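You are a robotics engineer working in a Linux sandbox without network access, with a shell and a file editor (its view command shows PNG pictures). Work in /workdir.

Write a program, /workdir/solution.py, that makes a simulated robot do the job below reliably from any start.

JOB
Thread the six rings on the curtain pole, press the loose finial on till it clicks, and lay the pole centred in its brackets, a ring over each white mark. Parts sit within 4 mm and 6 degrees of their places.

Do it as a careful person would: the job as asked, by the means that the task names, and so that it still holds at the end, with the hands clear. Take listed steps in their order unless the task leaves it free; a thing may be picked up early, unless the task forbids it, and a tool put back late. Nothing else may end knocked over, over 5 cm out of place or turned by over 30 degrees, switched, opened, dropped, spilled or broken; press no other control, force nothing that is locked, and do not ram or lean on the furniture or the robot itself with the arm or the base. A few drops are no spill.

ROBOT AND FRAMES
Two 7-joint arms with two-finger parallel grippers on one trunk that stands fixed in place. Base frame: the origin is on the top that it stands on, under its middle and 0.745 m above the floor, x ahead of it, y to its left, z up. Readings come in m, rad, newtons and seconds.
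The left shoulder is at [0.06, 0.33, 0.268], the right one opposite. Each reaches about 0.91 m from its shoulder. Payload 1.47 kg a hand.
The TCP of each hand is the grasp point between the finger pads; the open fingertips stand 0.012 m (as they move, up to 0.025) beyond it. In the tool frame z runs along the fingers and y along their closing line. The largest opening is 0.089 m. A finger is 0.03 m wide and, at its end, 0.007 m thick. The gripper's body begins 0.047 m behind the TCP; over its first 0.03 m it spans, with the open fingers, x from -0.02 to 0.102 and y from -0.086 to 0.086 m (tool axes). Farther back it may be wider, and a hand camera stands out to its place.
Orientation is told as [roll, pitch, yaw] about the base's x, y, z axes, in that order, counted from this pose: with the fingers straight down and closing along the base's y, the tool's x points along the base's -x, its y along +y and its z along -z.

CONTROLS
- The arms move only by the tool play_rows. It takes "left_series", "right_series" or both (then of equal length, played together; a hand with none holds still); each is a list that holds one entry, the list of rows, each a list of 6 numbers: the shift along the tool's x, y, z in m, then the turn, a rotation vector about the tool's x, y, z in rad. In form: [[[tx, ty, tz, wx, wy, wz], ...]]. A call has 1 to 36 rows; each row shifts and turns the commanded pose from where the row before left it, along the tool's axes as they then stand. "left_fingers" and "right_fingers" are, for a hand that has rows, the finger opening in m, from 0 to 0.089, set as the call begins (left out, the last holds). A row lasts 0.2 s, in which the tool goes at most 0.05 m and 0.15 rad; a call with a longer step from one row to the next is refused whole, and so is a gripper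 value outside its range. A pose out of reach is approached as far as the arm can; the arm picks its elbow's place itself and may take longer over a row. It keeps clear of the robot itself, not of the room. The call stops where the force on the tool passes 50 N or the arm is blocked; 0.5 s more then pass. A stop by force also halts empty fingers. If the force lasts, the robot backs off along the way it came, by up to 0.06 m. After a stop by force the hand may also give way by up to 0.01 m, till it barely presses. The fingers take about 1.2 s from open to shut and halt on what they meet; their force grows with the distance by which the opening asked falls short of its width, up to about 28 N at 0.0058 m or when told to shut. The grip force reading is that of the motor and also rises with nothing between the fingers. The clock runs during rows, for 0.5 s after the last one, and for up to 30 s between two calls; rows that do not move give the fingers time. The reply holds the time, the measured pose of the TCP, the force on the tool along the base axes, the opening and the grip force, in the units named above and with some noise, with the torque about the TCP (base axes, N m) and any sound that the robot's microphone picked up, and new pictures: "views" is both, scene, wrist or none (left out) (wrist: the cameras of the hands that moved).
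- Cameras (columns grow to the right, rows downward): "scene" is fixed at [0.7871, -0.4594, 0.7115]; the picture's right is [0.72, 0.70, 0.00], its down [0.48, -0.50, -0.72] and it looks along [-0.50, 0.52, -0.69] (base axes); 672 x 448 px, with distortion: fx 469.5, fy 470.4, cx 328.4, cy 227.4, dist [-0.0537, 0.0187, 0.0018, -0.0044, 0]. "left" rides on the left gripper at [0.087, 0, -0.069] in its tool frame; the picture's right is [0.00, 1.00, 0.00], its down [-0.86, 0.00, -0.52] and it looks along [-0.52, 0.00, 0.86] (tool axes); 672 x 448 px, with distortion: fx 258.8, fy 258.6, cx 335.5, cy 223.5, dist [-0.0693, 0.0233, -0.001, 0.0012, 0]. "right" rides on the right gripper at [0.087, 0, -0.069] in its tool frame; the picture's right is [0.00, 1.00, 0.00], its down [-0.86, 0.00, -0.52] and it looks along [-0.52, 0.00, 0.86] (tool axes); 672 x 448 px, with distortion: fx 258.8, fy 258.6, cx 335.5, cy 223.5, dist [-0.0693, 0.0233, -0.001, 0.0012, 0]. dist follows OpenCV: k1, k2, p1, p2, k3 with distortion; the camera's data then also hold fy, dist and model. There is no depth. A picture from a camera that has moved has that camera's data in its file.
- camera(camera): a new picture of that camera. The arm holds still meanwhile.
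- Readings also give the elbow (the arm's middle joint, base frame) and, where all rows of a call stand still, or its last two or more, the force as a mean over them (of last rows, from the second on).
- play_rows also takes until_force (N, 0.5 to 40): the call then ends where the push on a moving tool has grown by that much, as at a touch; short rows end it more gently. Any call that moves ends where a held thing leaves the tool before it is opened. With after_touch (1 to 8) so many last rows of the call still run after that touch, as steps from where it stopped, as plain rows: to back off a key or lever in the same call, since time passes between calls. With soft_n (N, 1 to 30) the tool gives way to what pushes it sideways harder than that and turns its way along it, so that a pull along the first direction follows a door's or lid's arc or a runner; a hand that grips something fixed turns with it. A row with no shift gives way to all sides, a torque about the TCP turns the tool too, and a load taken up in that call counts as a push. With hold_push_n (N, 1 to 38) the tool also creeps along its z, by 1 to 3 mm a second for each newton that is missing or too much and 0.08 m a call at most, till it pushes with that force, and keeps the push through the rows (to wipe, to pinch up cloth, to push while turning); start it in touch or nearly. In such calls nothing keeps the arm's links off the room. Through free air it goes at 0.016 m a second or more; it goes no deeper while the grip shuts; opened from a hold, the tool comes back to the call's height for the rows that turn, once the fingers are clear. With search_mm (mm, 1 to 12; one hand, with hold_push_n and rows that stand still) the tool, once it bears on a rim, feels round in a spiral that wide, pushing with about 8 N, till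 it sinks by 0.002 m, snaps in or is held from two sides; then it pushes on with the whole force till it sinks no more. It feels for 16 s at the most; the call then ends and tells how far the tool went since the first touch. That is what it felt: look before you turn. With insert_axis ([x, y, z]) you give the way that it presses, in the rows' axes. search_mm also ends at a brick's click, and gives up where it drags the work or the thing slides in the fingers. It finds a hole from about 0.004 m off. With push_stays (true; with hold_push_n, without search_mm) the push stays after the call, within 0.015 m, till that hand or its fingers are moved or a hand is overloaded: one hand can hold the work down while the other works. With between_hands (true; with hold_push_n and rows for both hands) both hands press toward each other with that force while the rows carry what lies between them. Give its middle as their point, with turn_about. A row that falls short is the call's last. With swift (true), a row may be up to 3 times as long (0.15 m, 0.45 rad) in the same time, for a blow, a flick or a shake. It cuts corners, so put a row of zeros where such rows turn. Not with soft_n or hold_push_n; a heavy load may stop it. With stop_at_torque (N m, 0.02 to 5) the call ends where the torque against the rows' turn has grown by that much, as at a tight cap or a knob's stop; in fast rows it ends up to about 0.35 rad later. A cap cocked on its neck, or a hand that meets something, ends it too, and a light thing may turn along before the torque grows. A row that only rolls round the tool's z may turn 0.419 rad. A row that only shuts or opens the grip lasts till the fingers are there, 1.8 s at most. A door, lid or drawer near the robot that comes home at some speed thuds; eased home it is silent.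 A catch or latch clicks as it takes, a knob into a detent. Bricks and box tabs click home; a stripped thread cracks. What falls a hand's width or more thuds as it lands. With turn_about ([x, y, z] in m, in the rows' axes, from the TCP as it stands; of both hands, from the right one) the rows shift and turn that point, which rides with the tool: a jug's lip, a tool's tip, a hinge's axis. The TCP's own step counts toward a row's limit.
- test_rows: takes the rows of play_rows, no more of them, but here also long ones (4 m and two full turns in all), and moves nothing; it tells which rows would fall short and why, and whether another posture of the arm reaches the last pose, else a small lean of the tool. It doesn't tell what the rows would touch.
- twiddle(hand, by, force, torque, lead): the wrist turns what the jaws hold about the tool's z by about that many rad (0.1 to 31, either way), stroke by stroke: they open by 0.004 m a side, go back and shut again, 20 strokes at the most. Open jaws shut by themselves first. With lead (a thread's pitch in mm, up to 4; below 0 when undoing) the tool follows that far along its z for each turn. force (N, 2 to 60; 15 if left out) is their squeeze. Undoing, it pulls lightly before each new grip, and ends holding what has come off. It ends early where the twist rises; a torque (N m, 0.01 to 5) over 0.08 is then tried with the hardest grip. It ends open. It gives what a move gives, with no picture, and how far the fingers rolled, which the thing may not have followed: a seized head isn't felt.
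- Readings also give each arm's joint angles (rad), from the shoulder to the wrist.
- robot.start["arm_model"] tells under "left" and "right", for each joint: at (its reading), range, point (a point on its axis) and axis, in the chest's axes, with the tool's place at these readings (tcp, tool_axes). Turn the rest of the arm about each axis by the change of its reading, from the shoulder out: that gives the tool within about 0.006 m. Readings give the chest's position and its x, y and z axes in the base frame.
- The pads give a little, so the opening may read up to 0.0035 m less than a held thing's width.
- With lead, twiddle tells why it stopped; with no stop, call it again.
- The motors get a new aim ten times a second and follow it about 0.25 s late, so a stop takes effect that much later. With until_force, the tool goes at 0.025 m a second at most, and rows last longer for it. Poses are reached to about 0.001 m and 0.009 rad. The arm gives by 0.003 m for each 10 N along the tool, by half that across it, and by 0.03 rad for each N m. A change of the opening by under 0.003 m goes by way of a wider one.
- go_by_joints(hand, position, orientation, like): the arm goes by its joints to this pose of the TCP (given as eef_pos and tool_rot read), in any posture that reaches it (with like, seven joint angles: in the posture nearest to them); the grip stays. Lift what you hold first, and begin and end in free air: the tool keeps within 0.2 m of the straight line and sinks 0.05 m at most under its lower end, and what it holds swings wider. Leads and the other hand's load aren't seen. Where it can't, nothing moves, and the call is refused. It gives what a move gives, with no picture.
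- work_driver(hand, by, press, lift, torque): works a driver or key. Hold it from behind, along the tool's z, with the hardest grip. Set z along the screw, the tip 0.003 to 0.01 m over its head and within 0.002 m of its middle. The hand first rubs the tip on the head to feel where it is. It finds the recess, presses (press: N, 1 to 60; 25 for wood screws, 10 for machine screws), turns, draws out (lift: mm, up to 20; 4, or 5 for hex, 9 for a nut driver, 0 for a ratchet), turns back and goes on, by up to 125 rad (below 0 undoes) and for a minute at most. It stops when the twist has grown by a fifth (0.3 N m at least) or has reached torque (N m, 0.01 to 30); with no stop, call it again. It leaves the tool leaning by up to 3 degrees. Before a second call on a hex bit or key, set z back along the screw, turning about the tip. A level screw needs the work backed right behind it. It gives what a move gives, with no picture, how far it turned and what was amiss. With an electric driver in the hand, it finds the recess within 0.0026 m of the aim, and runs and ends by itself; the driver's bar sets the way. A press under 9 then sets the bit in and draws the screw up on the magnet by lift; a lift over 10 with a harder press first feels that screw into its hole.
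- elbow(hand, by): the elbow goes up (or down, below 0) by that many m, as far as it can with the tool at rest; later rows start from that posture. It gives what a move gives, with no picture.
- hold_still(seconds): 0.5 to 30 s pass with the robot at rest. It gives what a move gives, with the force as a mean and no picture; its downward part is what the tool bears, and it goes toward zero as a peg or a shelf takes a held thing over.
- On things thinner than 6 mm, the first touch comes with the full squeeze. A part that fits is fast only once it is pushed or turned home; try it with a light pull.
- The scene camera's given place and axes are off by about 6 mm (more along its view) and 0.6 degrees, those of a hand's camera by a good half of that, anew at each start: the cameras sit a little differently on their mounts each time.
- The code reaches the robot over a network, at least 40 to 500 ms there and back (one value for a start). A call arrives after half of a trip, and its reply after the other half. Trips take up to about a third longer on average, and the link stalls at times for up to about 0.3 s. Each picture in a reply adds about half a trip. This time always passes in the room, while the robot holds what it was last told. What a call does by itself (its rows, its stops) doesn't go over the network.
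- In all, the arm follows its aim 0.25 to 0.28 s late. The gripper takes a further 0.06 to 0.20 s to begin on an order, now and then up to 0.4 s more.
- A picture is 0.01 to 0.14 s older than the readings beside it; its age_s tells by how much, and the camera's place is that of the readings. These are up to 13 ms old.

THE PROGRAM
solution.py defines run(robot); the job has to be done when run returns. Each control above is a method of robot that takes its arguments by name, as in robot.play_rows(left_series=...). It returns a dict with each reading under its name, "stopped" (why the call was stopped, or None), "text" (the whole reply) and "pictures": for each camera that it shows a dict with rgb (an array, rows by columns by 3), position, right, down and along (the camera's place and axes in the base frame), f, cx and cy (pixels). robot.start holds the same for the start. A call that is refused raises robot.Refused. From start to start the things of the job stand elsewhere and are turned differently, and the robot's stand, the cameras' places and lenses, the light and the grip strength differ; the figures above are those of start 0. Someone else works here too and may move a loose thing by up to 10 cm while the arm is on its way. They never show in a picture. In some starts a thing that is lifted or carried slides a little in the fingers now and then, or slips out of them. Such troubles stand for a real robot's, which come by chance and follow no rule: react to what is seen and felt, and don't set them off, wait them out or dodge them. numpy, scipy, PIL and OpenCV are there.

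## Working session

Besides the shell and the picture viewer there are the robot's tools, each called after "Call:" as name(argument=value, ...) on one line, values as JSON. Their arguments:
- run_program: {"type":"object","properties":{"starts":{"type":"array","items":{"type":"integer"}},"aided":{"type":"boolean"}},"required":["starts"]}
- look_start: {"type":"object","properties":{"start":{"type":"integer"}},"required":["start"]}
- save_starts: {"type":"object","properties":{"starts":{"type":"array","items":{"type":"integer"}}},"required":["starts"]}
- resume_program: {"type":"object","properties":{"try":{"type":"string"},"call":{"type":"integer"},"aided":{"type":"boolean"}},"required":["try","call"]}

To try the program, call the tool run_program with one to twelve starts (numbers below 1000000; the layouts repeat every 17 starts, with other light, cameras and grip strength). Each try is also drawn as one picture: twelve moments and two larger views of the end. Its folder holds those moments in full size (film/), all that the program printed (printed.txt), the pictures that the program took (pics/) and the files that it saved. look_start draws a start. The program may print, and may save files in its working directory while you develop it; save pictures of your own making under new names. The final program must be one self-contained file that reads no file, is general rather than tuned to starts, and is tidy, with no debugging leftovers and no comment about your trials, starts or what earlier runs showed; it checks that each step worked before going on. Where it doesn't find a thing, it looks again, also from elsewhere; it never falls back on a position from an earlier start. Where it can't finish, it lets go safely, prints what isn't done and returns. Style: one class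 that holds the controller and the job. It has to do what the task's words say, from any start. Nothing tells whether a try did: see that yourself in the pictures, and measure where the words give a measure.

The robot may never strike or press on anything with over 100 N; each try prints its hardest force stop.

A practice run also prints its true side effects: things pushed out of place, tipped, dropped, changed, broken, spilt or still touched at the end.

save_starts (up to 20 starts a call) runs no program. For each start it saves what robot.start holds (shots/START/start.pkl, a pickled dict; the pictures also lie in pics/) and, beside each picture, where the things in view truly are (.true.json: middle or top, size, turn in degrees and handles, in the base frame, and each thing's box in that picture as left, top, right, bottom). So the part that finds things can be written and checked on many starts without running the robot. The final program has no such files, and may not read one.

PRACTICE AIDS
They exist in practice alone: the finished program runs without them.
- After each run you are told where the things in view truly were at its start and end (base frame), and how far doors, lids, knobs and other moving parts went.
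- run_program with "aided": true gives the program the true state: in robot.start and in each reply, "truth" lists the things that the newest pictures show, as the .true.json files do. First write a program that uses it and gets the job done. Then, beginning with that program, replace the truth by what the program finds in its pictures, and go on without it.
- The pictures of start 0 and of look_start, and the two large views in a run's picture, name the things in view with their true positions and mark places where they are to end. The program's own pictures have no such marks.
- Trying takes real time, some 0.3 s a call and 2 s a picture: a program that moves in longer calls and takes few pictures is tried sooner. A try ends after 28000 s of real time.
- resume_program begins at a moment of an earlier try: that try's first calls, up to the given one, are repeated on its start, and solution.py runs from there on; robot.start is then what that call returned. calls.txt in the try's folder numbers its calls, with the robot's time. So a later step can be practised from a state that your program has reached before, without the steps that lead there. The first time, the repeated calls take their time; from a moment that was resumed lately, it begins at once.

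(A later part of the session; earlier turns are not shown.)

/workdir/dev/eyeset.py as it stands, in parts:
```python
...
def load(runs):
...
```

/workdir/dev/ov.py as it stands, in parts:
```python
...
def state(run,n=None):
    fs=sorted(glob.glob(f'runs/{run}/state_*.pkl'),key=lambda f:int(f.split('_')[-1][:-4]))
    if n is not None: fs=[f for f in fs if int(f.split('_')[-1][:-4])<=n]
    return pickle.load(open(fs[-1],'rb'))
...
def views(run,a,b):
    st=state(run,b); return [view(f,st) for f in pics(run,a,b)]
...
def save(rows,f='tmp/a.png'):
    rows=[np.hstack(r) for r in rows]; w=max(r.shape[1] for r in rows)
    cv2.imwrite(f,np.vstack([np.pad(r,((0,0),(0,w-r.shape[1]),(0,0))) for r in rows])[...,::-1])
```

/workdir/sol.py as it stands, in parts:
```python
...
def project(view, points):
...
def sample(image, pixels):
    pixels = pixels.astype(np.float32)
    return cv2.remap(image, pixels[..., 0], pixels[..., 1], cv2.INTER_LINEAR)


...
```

View /workdir/tmp/a.png

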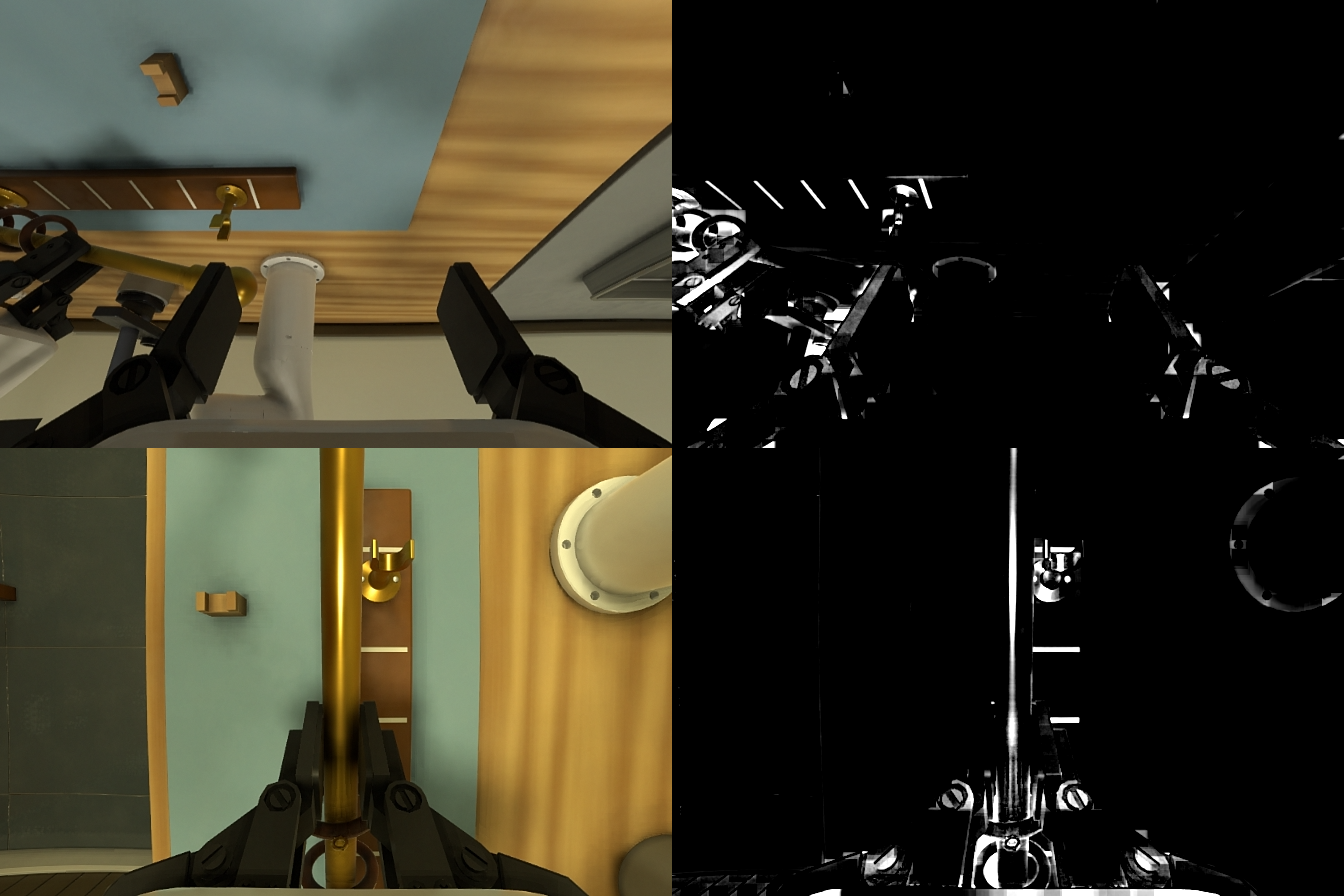

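```bash
cd /workdir && cat > solution.py <<'E'
import numpy as np
np.set_printoptions(precision=3, suppress=True, linewidth=200)
def run(robot):
    r=robot.start
    print(r['stopped'])
    for h in ('left','right'):
        print(h, np.array(r[h+'_eef_pos']), np.degrees(r[h+'_tool_rot']), np.array(r[h+'_joint angles']), np.array(r[h+'_elbow']))
E
```

```text
(no output)
```

Call:
resume_program(try="020_start8", call=72)

```text
start 8: the program ran to its end; ended at 123 s after 0 calls; force stops 0; side effects: cp pole is still touched; picture: runs/022_start8/film.png
truly, at the start (base frame, m): curtain pole middle [0.531, -0.159, 0.037], turned 180.0 degrees; curtain ring middle [0.55, 0.19, 0.034], turned 0.0 degrees; curtain ring middle [0.508, 0.19, 0.034], turned 0.0 degrees; curtain ring middle [0.466, 0.19, 0.034], turned 0.0 degrees; curtain ring middle [0.424, 0.19, 0.034], turned 0.0 degrees; curtain ring middle [0.382, 0.19, 0.034], turned 0.0 degrees; curtain ring middle [0.34, 0.19, 0.034], turned 0.0 degrees; loose finial middle [0.315, -0.216, 0.037], turned 178.0 degrees; curtain batten middle [0.395, -0.14, 0.049], turned 90.0 degrees; blue work board middle [0.445, -0.14, 0.018], turned 90.0 degrees
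truly, at the end (base frame, m): curtain pole middle [0.534, 0.189, 0.031], turned -88.0 degrees; curtain ring middle [0.55, 0.19, 0.034], turned 0.0 degrees; curtain ring middle [0.508, 0.19, 0.034], turned 0.0 degrees; curtain ring middle [0.466, 0.19, 0.034], turned 0.0 degrees; curtain ring middle [0.424, 0.19, 0.034], turned 0.0 degrees; curtain ring middle [0.382, 0.19, 0.034], turned 0.0 degrees; curtain ring middle [0.34, 0.19, 0.034], turned 0.0 degrees; loose finial middle [0.315, -0.216, 0.037], turned 178.0 degrees; curtain batten middle [0.395, -0.14, 0.049], turned 90.0 degrees; blue work board middle [0.445, -0.14, 0.018], turned 90.0 degrees
stopped in row 4 (right hand): the arm was blocked (upper arm on something outside); the commanded pose is now the measured one
left [0.578 0.189 0.042] [   0.115   29.851 -180.023] [ 0.757  0.447 -0.478  2.388 -0.152 -0.143  0.527] [0.198 0.229 0.508]
right [ 0.295 -0.232  0.155] [  -1.089   -0.516 -179.909] [-0.305 -0.874  0.67   2.824  0.574  1.145 -0.101] [-0.119 -0.237  0.485]
```

Call:
resume_program(try="020_start14", call=150)

```text
start 14: the program ran to its end; ended at 259 s after 0 calls; force stops 0; side effects: none; picture: runs/023_start14/film.png
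truly, at the start (base frame, m): curtain pole middle [0.431, -0.159, 0.037], turned 180.0 degrees; curtain ring middle [0.45, 0.19, 0.034], turned 0.0 degrees; curtain ring middle [0.408, 0.19, 0.034], turned 0.0 degrees; curtain ring middle [0.366, 0.19, 0.034], turned 0.0 degrees; curtain ring middle [0.324, 0.19, 0.034], turned 0.0 degrees; curtain ring middle [0.282, 0.19, 0.034], turned 0.0 degrees; curtain ring middle [0.24, 0.19, 0.034], turned 0.0 degrees; loose finial middle [0.408, -0.508, 0.037], turned -85.0 degrees; curtain batten middle [0.295, -0.14, 0.049], turned 90.0 degrees; blue work board middle [0.345, -0.14, 0.018], turned 90.0 degrees
truly, at the end (base frame, m): curtain pole middle [0.275, -0.128, 0.061], turned -143.0 degrees; curtain ring middle [0.278, -0.144, 0.06], turned -79.0 degrees; curtain ring middle [0.273, -0.103, 0.054], turned -80.0 degrees; curtain ring middle [0.26, -0.039, 0.047], turned -122.0 degrees; curtain ring middle [0.25, 0.029, 0.041], turned -108.0 degrees; curtain ring middle [0.252, 0.042, 0.043], turned -111.0 degrees; curtain ring middle [0.244, 0.084, 0.031], turned -123.0 degrees; loose finial middle [0.247, 0.107, 0.029], turned -170.0 degrees; curtain batten middle [0.295, -0.14, 0.049], turned 90.0 degrees; blue work board middle [0.345, -0.14, 0.018], turned 90.0 degrees
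stopped in row 8 (left hand): the arm was blocked (forearm on something outside); the commanded pose is now the measured one
left [0.274 0.045 0.201] [ -0.115  10.084 135.333] [ 1.466 -0.55  -0.499  2.618 -0.386  0.878  0.456] [0.072 0.446 0.545]
right [ 0.419 -0.415  0.214] [   0.344  -19.595 -177.56 ] [-0.454 -0.049  0.267  2.103 -0.07   1.419 -0.211] [ 0.097 -0.334  0.562]
```

Call:
resume_program(try="020_start0", call=92)

```text
start 0: the program ran to its end; ended at 165 s after 0 calls; force stops 0; side effects: cp pole is still touched; picture: runs/024_start0/film.png
truly, at the start (base frame, m): curtain pole middle [0.431, -0.109, 0.037], turned 180.0 degrees; curtain ring middle [0.45, 0.24, 0.034], turned 0.0 degrees; curtain ring middle [0.408, 0.24, 0.034], turned 0.0 degrees; curtain ring middle [0.366, 0.24, 0.034], turned 0.0 degrees; curtain ring middle [0.324, 0.24, 0.034], turned 0.0 degrees; curtain ring middle [0.282, 0.24, 0.034], turned 0.0 degrees; curtain ring middle [0.24, 0.24, 0.034], turned 0.0 degrees; loose finial middle [0.21, -0.149, 0.037], turned 146.0 degrees; blue work board middle [0.345, -0.09, 0.018], turned 90.0 degrees; curtain batten middle [0.295, -0.09, 0.049], turned 90.0 degrees
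truly, at the end (base frame, m): curtain pole middle [0.366, 0.138, 0.149], turned 2.0 degrees; curtain ring middle [0.368, 0.153, 0.146], turned 90.0 degrees; curtain ring middle [0.368, 0.111, 0.146], turned 90.0 degrees; curtain ring middle [0.368, 0.069, 0.146], turned 91.0 degrees; curtain ring middle [0.368, 0.027, 0.145], turned 92.0 degrees; curtain ring middle [0.366, -0.015, 0.145], turned 91.0 degrees; curtain ring middle [0.366, -0.057, 0.145], turned 89.0 degrees; curtain batten middle [0.295, -0.09, 0.049], turned 90.0 degrees; blue work board middle [0.345, -0.09, 0.018], turned 90.0 degrees
stopped in row 2 (right hand): the arm was blocked (forearm on something outside); the commanded pose is now the measured one
left [0.366 0.188 0.163] [  0.     21.772 -89.725] [ 2.306  0.92  -1.838  2.412  0.539  1.244  1.613] [-0.053  0.127  0.456]
right [ 0.334 -0.177  0.181] [-90.585  59.129 179.794] [ 0.929 -1.977 -2.063  2.775 -0.73   0.991 -0.777] [-0.057 -0.565  0.129]
```

```bash
cd /workdir && grep -h "held finial" runs/01[89]*/printed.txt runs/020*/printed.txt | cut -c1-140; grep -c "depth" runs/020*/printed.txt | tr '\n' ' '; grep "Setback" runs/019*/printed.txt runs/020*/printed.txt | cut -c1-150 | grep -v "start8\|start14"; grep -B3 -A12 "lost what" runs/020_start9/printed.txt runs/020_start5/printed.txt runs/019_start10/printed.txt | cut -c1-190
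```

```text
[106 212s]  held finial moved [ 0.6 -1.   0.5] [-0.2 -0.1  2.6] err [ 1.2 -1.4  1.1] tilt 93.0/92 0.57
[91 168s]  held finial moved [-0.3  0.1  0.3] [ 3.2 -0.1  1.3] err [ 0.2 -0.3  0.4] tilt 91.6/90 0.63
[91 144s]  held finial moved [-0.   0.2  0.3] [ 1.6 -0.   0.1] err [-0.5  0.1  0.7] tilt 90.1/89 0.72
[91 158s]  held finial moved [ 0.3  0.  -0.1] [ 0.3 -0.   0.5] err [-0.6 -0.2 -0.8] tilt 91.0/90 0.66
[90 161s]  held finial moved [0.7 0.6 0.2] [-1.  -0.   0.9] err [ 0.9 -1.3  0.1] tilt 90.9/91 0.65
[91 144s]  held finial moved [-0.6 -0.4 -0.1] [ 1.3 -0.   0.9] err [-1.2 -0.8 -0.5] tilt 90.8/90 0.68
[91 159s]  held finial moved [ 0.6  0.3 -0.1] [ 2.1 -0.1  0.8] err [ 0.7 -0.4 -0.3] tilt 91.1/90 0.62
[91 150s]  held finial moved [-0.2 -0.9 -0.7] [ 0.3 -0.  -0.9] err [-0.2 -0.3 -0.5] tilt 89.4/90 0.61
[89 143s]  held finial moved [-0.8  0.2  0.5] [ 0.8 -0.   0.1] err [-1.1 -1.2  0. ] tilt 90.2/90 0.63
[91 148s]  held finial moved [-0.1 -0.3 -0.2] [-0.7 -0.   1.3] err [-0.6 -0.9 -0.4] tilt 91.5/91 0.72
[114 218s]  held finial moved [0.4 0.3 0.2] [ 0.3 -0.   0.2] err [ 0.1 -0.5  0.4] tilt 90.1/90 0.68
[91 159s]  held finial moved [ 0.1 -0.4 -0.5] [ 0.1 -0.   1.3] err [-0.6 -0.7 -0.6] tilt 91.8/91 0.71
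[105 164s]  held finial moved [-0.2 -0.8 -0.8] [ 0.2 -0.   1.2] err [-1.  -0.9 -1.2] tilt 91.2/90 0.71
runs/020_start0/printed.txt:0 runs/020_start1/printed.txt:1 runs/020_start11/printed.txt:1 runs/020_start13/printed.txt:1 runs/020_start14/printed.txt:4 runs/020_start15/printed.txt:1 runs/020_start2/printed.txt:2 runs/020_start4/printed.txt:1 runs/020_start5/printed.txt:1 runs/020_start6/printed.txt:1 runs/020_start8/printed.txt:0 runs/020_start9/printed.txt:1 runs/019_start0/printed.txt:Setback: the pole met a ring.
runs/019_start0/printed.txt:Setback: the pole met a ring.
runs/019_start0/printed.txt:Setback: the pole met a ring.
runs/019_start0/printed.txt:Setback: the pole met a ring.
runs/019_start10/printed.txt:Setback: the right hand lost what it held.
runs/019_start3/printed.txt:Setback: the pole came down on something.
runs/019_start3/printed.txt:Setback: the pole came down on something.
runs/019_start7/printed.txt:Setback: the pole came down on something.
runs/020_start0/printed.txt:Setback: the right hand lost what it held.
runs/020_start0/printed.txt:Setback: the right arm was stopped (stopped in row 1 (right hand): the held thing left the tool; the commanded pose is now
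runs/020_start0/printed.txt:Setback: the right arm was stopped (stopped in row 2 (right hand): the arm was blocked (forearm on something outside); the
runs/020_start0/printed.txt:Setback: the right arm fell short.
runs/020_start0/printed.txt:Setback: the right arm fell short.
runs/020_start0/printed.txt:Setback: the right arm fell short.
runs/020_start5/printed.txt:Setback: the left hand lost what it held.
runs/020_start5/printed.txt:Setback: the pole came down on something.
runs/020_start9/printed.txt:Setback: the right hand lost what it held.
runs/020_start9/printed.txt:Setback: the pole came down on something.
runs/020_start9/printed.txt-[67 108s]  held pole tip moved [-0.9  0.7 -0.7] err [ 1.3  0.7 -0.9] tilt 90.0/90 yaw 179.9/-92.0 0.76
runs/020_start9/printed.txt-[67 108s] threaded [-33.8   8.2  50.2  92.2 134.2 176.2] [65.6 62.  70.6 61.1 65.6 48.7] [1.7 1.7 1.7 1.7 1.6 1.6]
runs/020_start9/printed.txt-[73 116s] finial [ 105.2 -288.5   48.6] err [-0.7 -0.6  0.6] tilt 0.0/0 0.74 0.70
runs/020_start9/printed.txt:Setback: the right hand lost what it held.
runs/020_start9/printed.txt-[87 134s] finial [  88.7 -299.7   48.1] err [-1.2  0.2  0.1] tilt 0.0/0 0.74 0.70
runs/020_start9/printed.txt-[95 146s] took finial 0.76
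runs/020_start9/printed.txt-[105 164s]  held finial moved [-0.2 -0.8 -0.8] [ 0.2 -0.   1.2] err [-1.  -0.9 -1.2] tilt 91.2/90 0.71
runs/020_start9/printed.txt-[105 164s]  held pole tip moved [ 0.6 -1.8  1.8] err [-0.2 -0.8  2.4] tilt 90.2/90 yaw -89.9/-2.0 0.27
runs/020_start9/printed.txt-   >> [109] heard: snap
runs/020_start9/printed.txt-[110 175s]   depth 18.0 True [-0.6, -0.4, 0.9]
runs/020_start9/printed.txt-[119 194s]  held pole tip moved [-1.3 -1.9 -0.9] err [ 0.1 -0.9  1.8] tilt 89.7/90 yaw 90.2/180.0 0.71
runs/020_start9/printed.txt-[127 205s]    touch left [-0.3 -0.1  9.2] [0.9, 0.2, -2.1] [0.02, 0.02, 0.25]
runs/020_start9/printed.txt-Setback: the pole came down on something.
runs/020_start9/printed.txt-[133 212s]  held pole tip moved [  0.3   0.2 -12.9] err [-0.3 -0.6  1.6] tilt 92.6/93 yaw 88.9/-167.0 0.68
runs/020_start9/printed.txt-[143 230s] laid [ 1.  32.4 76.8]
runs/020_start9/printed.txt-[151 237s] inspect [ 344.3 -190.4   -2.3] shift 33.2 err [-0.7 -0.2  0.5] tilt 89.9/90 yaw 89.6/180.0
--
runs/020_start5/printed.txt-[34 70s]    off left [0.  3.1 4. ] [0.648, 0.443, 0.293, 1.422, -0.129, 1.293, 0.951]
runs/020_start5/printed.txt-[35 70s] pole [136.1  -0.6  36.6] err [ 0.2 -0.4 -0.4] tilt 90.0/90 yaw 90.1/180.0 0.73 0.90
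runs/020_start5/printed.txt-[42 84s] round ('left', -0.07, 30) 0.79
runs/020_start5/printed.txt:Setback: the left hand lost what it held.
runs/020_start5/printed.txt-[52 103s] rack [ 49.8 329.5  30.5] [-1000.    -2.     0.] [91.3 72.3 81.4 86.  59.5 71.3]
runs/020_start5/printed.txt-[53 106s]    off left [ 4.6  0.8 -2. ] [0.534, 0.824, 0.552, 0.857, -0.396, 1.545, 0.944]
runs/020_start5/printed.txt-[57 111s]    off left [-2.4  3.   1.8] [0.377, 0.506, 0.661, 1.426, -0.309, 1.311, 1.052]
runs/020_start5/printed.txt-[58 111s] pole [136.2   0.1  36.8] err [ 0.3  0.3 -0.2] tilt 90.0/90 yaw 90.1/180.0 0.74 0.90
runs/020_start5/printed.txt-[65 125s] round ('left', -0.07, 30) 0.78
runs/020_start5/printed.txt-[72 141s]  held pole tip moved [-0.4 -0.3  0.7] err [ 0.1 -0.5  0.6] tilt 89.9/90 yaw -180.0/-90.0 0.77
runs/020_start5/printed.txt-[78 149s]  held pole tip moved [ 0.3  0.  -0.4] err [0.8 0.4 0.5] tilt 90.4/90 yaw -179.7/-88.0 0.70
runs/020_start5/printed.txt-[84 160s]  held pole tip moved [-0.6 -0.6 -0. ] err [0.  0.1 1.4] tilt 89.8/90 yaw -179.6/-91.0 0.69
runs/020_start5/printed.txt-[90 172s]  held pole tip moved [0.2 1.1 2. ] err [-0.6 -0.4  1.2] tilt 89.9/90 yaw -179.9/-91.0 0.74
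runs/020_start5/printed.txt-[90 172s] threaded [-33.4   8.6  50.6  92.6 134.6 176.6] [68.4 59.1 71.4 54.9 52.2 41.8] [1.1 1.  0.9 0.9 0.8 0.8]
runs/020_start5/printed.txt-[96 182s] finial [ 138.5 -303.9   48.7] err [-0.5  0.3  0.7] tilt 0.0/0 0.91 0.73
runs/020_start5/printed.txt-[104 197s] took finial 0.87
--
runs/019_start10/printed.txt-[67 132s] threaded [-37.8   4.2  46.2  88.2 130.2 172.2] [66.2 60.4 76.3 63.9 50.1 48.8] [1.8 1.7 1.6 1.6 1.6 1.6]
runs/019_start10/printed.txt-[73 143s] finial [  55.7 -432.7   15.9] err [-0.2 -0.7 -0.9] tilt 80.7/82 0.89 0.76
runs/019_start10/printed.txt-[81 160s] took finial 0.79
runs/019_start10/printed.txt:Setback: the right hand lost what it held.
runs/019_start10/printed.txt-[88 171s] finial [  65.3 -284.2   26.4] err [-0.6  0.3  0.6] tilt 80.4/82 0.72 0.80
runs/019_start10/printed.txt-[96 189s] took finial 0.70
runs/019_start10/printed.txt-[106 212s]  held finial moved [ 0.6 -1.   0.5] [-0.2 -0.1  2.6] err [ 1.2 -1.4  1.1] tilt 93.0/92 0.57
runs/019_start10/printed.txt-[106 212s]  held pole tip moved [ 0.3 -1.6  1.6] err [ 0.2 -1.5  2.9] tilt 90.6/90 yaw -89.8/0.0 0.68
runs/019_start10/printed.txt-   >> [110] heard: snap
runs/019_start10/printed.txt-[110 224s]    touch right [ 1.3 -0.7 -0.2] [-1.6, -0.3, -0.1] [0.12, -0.04, 0.14]
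runs/019_start10/printed.txt-[110 224s]   depth 18.6 True [-1.6, -0.3, -0.1]
runs/019_start10/printed.txt-[119 245s]  held pole tip moved [-0.9 -1.7  0.2] err [-1.1 -0.6  0.7] tilt 89.2/89 yaw 90.3/177.0 0.68
runs/019_start10/printed.txt-[126 260s]    touch left [-0.4  0.   2.4] [0.5, 1.2, -2.6] [-0.15, -0.03, -0.06]
runs/019_start10/printed.txt-[129 268s] laid [-0.4 32.  76.5]
runs/019_start10/printed.txt-[137 278s] inspect [ 345.  -140.1    2.2] shift 31.8 err [ 0.1 -0.3  0.3] tilt 89.9/90 yaw 90.1/180.0
runs/019_start10/printed.txt-    y [ -6.9  35.1  77.1 119.4 161.6 204.6] skew [0.8 0.9 1.2 0.9 2.  1.9] roll [ 179.  179.  179.  179. -180. -178.] sc [74, 65, 70, 72, 67, 69] [116, 130, 121,
```

```bash
cd /workdir && cat > dev/t16.py <<'E'
from ov import *
run='020_start4'
st=state(run,140); b=st['batten']
vs=[v for v in views(run,116,126) if v.camera=='right']
print(len(vs))
ims=[]
for v,z in ((vs[3],0.009),(vs[3],0.027),(vs[3],0.037)):
    xs=np.arange(-.13,.25,.001); ys=np.arange(.45,-.48,-.001)
    G=np.stack(np.meshgrid(xs+b[0],ys+b[1],[z],indexing='ij'),-1)[:,:,0]
    im=sample(v.rgb,project(v,G)).astype(np.uint8).copy()
    for y in np.arange(-.45,.46,.05):
        c=int(round((.45-y)*1000)); im[::4,c]=(255,0,0); cv2.putText(im,'%d'%round(y*100),(c+2,10),0,.35,(255,255,255))
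    for x in np.arange(-.1,.21,.05):
        r=int(round((x+.13)*1000)); im[r,::4]=(255,0,0); cv2.putText(im,'%d'%round(x*100),(2,r-2),0,.35,(255,255,255))
    ims.append([im])
save(ims)
E
python3 dev/t16.py; python3 -c "
import json;d=json.load(open('shots/4/pics/000_scene.true.json'));[print(t) for t in (d if isinstance(d,list) else d['things']) if 'ring' not in t['name']]"
```

```text
4
{'name': 'curtain pole', 'centre': [0.531, -0.109, 0.037], 'size': [0.034, 0.034, 0.458], 'yaw': 180.0, 'tilt': 90, 'foot_top_z': [0.017, 0.057], 'box': [117, 323, 422, 399]}
{'name': 'loose finial', 'centre': [0.48, -0.377, 0.037], 'size': [0.034, 0.034, 0.056], 'yaw': 145.0, 'tilt': 0, 'foot_top_z': [0.009, 0.065], 'box': [77, 349, 105, 382]}
{'name': 'curtain batten', 'centre': [0.395, -0.09, 0.049], 'size': [0.46, 0.06, 0.079], 'yaw': 90.0, 'tilt': 0, 'foot_top_z': [0.009, 0.088], 'box': [134, 247, 407, 339]}
{'name': 'blue work board', 'centre': [0.445, -0.09, 0.018], 'size': [0.78, 0.3, 0.036], 'yaw': 90.0, 'tilt': 0, 'foot_top_z': [0.0, 0.036], 'box': [13, 228, 537, 464]}
```

View /workdir/tmp/a.png

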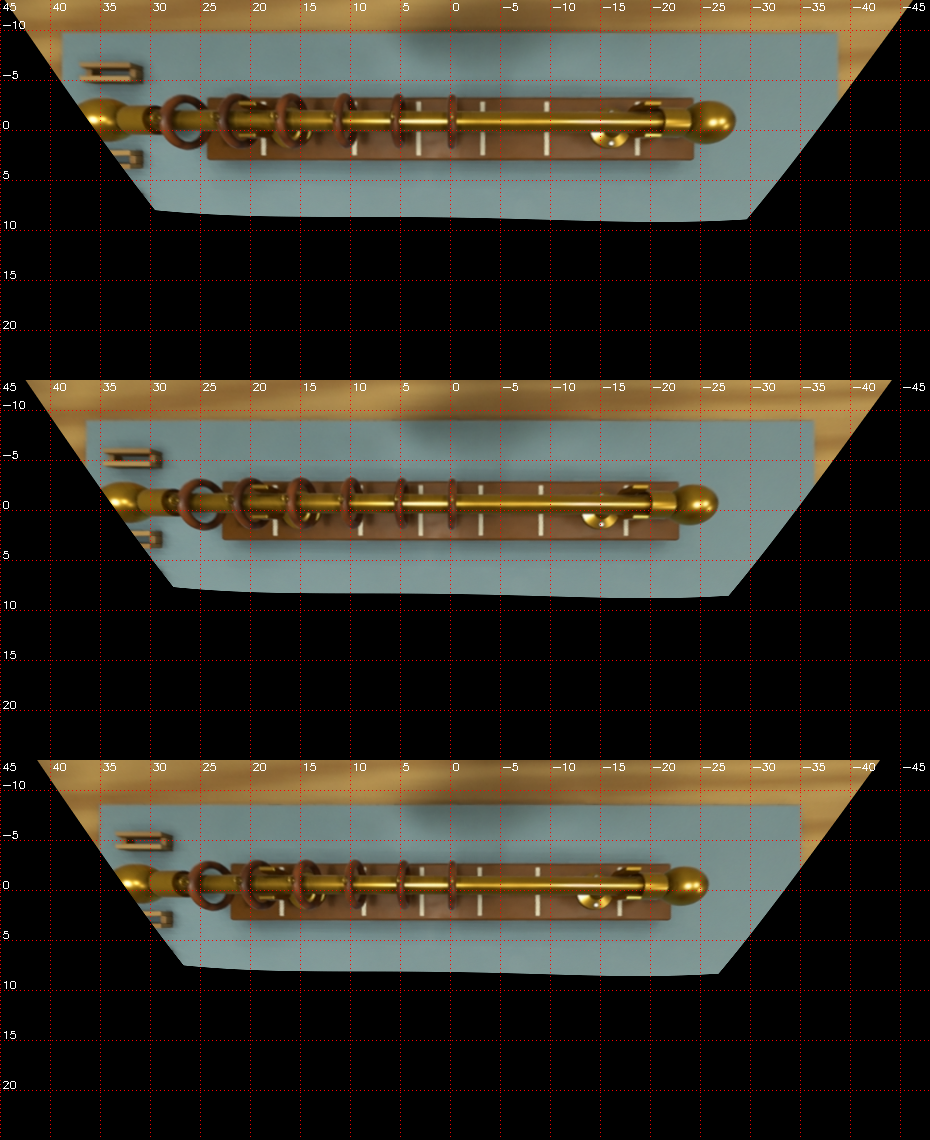

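```bash
cd /workdir && cat > dev/t16.py <<'E'
from ov import *
ims=[]
for run in ('020_start4','020_start11'):
  st=state(run,140); b=st['batten']
  vs=[v for v in views(run,30,35)]
  for v,z in ((vs[0],0.03),):
    xs=np.arange(-.13,.25,.001); ys=np.arange(.45,-.48,-.001)
    G=np.stack(np.meshgrid(xs+b[0],ys+b[1],[z],indexing='ij'),-1)[:,:,0]
    im=sample(v.rgb,project(v,G)).astype(np.uint8).copy()
    for y in np.arange(-.45,.46,.05):
        c=int(round((.45-y)*1000)); im[::4,c]=(255,0,0); cv2.putText(im,'%d'%round(y*100),(c+2,10),0,.35,(255,255,255))
    for x in np.arange(-.1,.21,.05):
        r=int(round((x+.13)*1000)); im[r,::4]=(255,0,0); cv2.putText(im,'%d'%round(x*100),(2,r-2),0,.35,(255,255,255))
    ims.append([im])
save(ims)
E
python3 dev/t16.py
```

```text
(no output)
```

View /workdir/tmp/a.png

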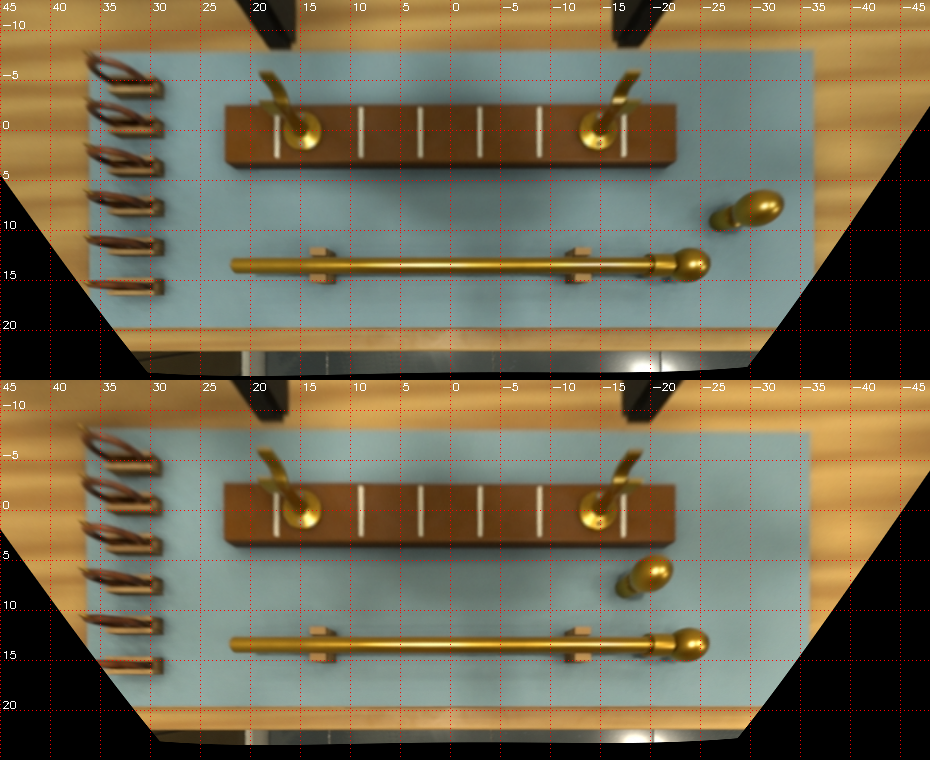

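```bash
cd /workdir && cat > dev/t17.py <<'E'
import glob,json,re
for d in sorted(glob.glob('runs/01[4-9]*')+glob.glob('runs/020*')):
    s=int(d.split('start')[1])%17
    t=json.load(open(f'shots/{s}/pics/000_scene.true.json')); t=t if isinstance(t,list) else t['things']
    b=[x for x in t if 'batten' in x['name']][0]['centre']; f=[x for x in t if 'finial' in x['name']]
    txt=open(d+'/printed.txt').read()
    m=re.findall(r'\] finial (\[.*?\])',txt); p=re.findall(r'\] pole (\[.*?\])',txt)
    print(d,[round((f[0]['centre'][i]-b[i])*1e3) for i in (0,1)] if f else None,f[0]['tilt'] if f else '',m[:2],p[:1])
E
python3 dev/t17.py; cut -c1-200 runs/014_start0/printed.txt | head -30
```

```text
runs/014_start0 [-85, -59] 0 [] []
runs/014_start10 [56, -421] 82 [] []
runs/014_start14 [113, -368] 0 [] []
runs/014_start15 [17, -462] 0 [] []
runs/015_start12 [8, -349] 0 ['[   7.5 -349.    48.8]'] ['[136.6  -0.2  36.6]']
runs/016_start12 [8, -349] 0 [] []
runs/017_start12 [8, -349] 0 [] []
runs/018_start12 [8, -349] 0 [] []
runs/019_start0 [-85, -59] 0 [] ['[136.2  -0.8  36.9]']
runs/019_start10 [56, -421] 82 ['[  55.7 -432.7   15.9]', '[  65.3 -284.2   26.4]'] ['[136.1  -0.7  36.8]']
runs/019_start3 [-61, -291] 0 ['[ -60.9 -291.    48.4]'] ['[135.8  -0.5  37.3]']
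runs/019_start7 [47, -285] 0 ['[  46.6 -284.8   48.6]'] ['[135.7  -0.   36.6]']
runs/020_start0 [-85, -59] 0 ['[-85.7 -58.5  48.2]', '[-134.5 -121.    17.5]'] ['[136.3  -0.3  37.4]']
runs/020_start1 [68, -93] 0 ['[ 67.  -93.2  48.6]'] ['[136.1  -0.5  37. ]']
runs/020_start11 [71, -188] 0 ['[  70.6 -187.5   49.5]'] ['[136.2  -0.9  37.1]']
runs/020_start13 [-71, -152] 0 ['[ -71.5 -152.5   48.5]'] ['[135.8  -1.2  35.8]']
runs/020_start14 [113, -368] 0 ['[ 112.6 -367.9   48.3]'] ['[135.8  -0.6  37. ]']
runs/020_start15 [17, -462] 0 ['[  16.9 -462.5   38.9]'] ['[135.9  -0.1  37.2]']
runs/020_start2 [-44, -358] 0 ['[ -45.  -358.    48.7]'] ['[136.3  -0.5  37. ]']
runs/020_start4 [85, -287] 0 ['[  84.2 -286.9   48.5]'] ['[136.1  -0.2  36.7]']
runs/020_start5 [139, -304] 0 ['[ 138.5 -303.9   48.7]'] ['[136.1  -0.6  36.6]']
runs/020_start6 [-40, -448] 0 ['[ -39.4 -448.7   39.1]'] ['[136.1  -0.4  37.1]']
runs/020_start8 [-80, -76] 0 [] ['[136.2  -0.5  37.1]']
runs/020_start9 [106, -288] 0 ['[ 105.2 -288.5   48.6]', '[  88.7 -299.7   48.1]'] ['[136.    0.   36.8]']
   >> the left forearm leant on something, up to 63 N
   >> hardest press of base, trunk or arm so far: 62 N
   >> stops so far: 1
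   >> stopped in row 8 (left hand): the arm was blocked (forearm on something outside); the commanded pose is now th
```

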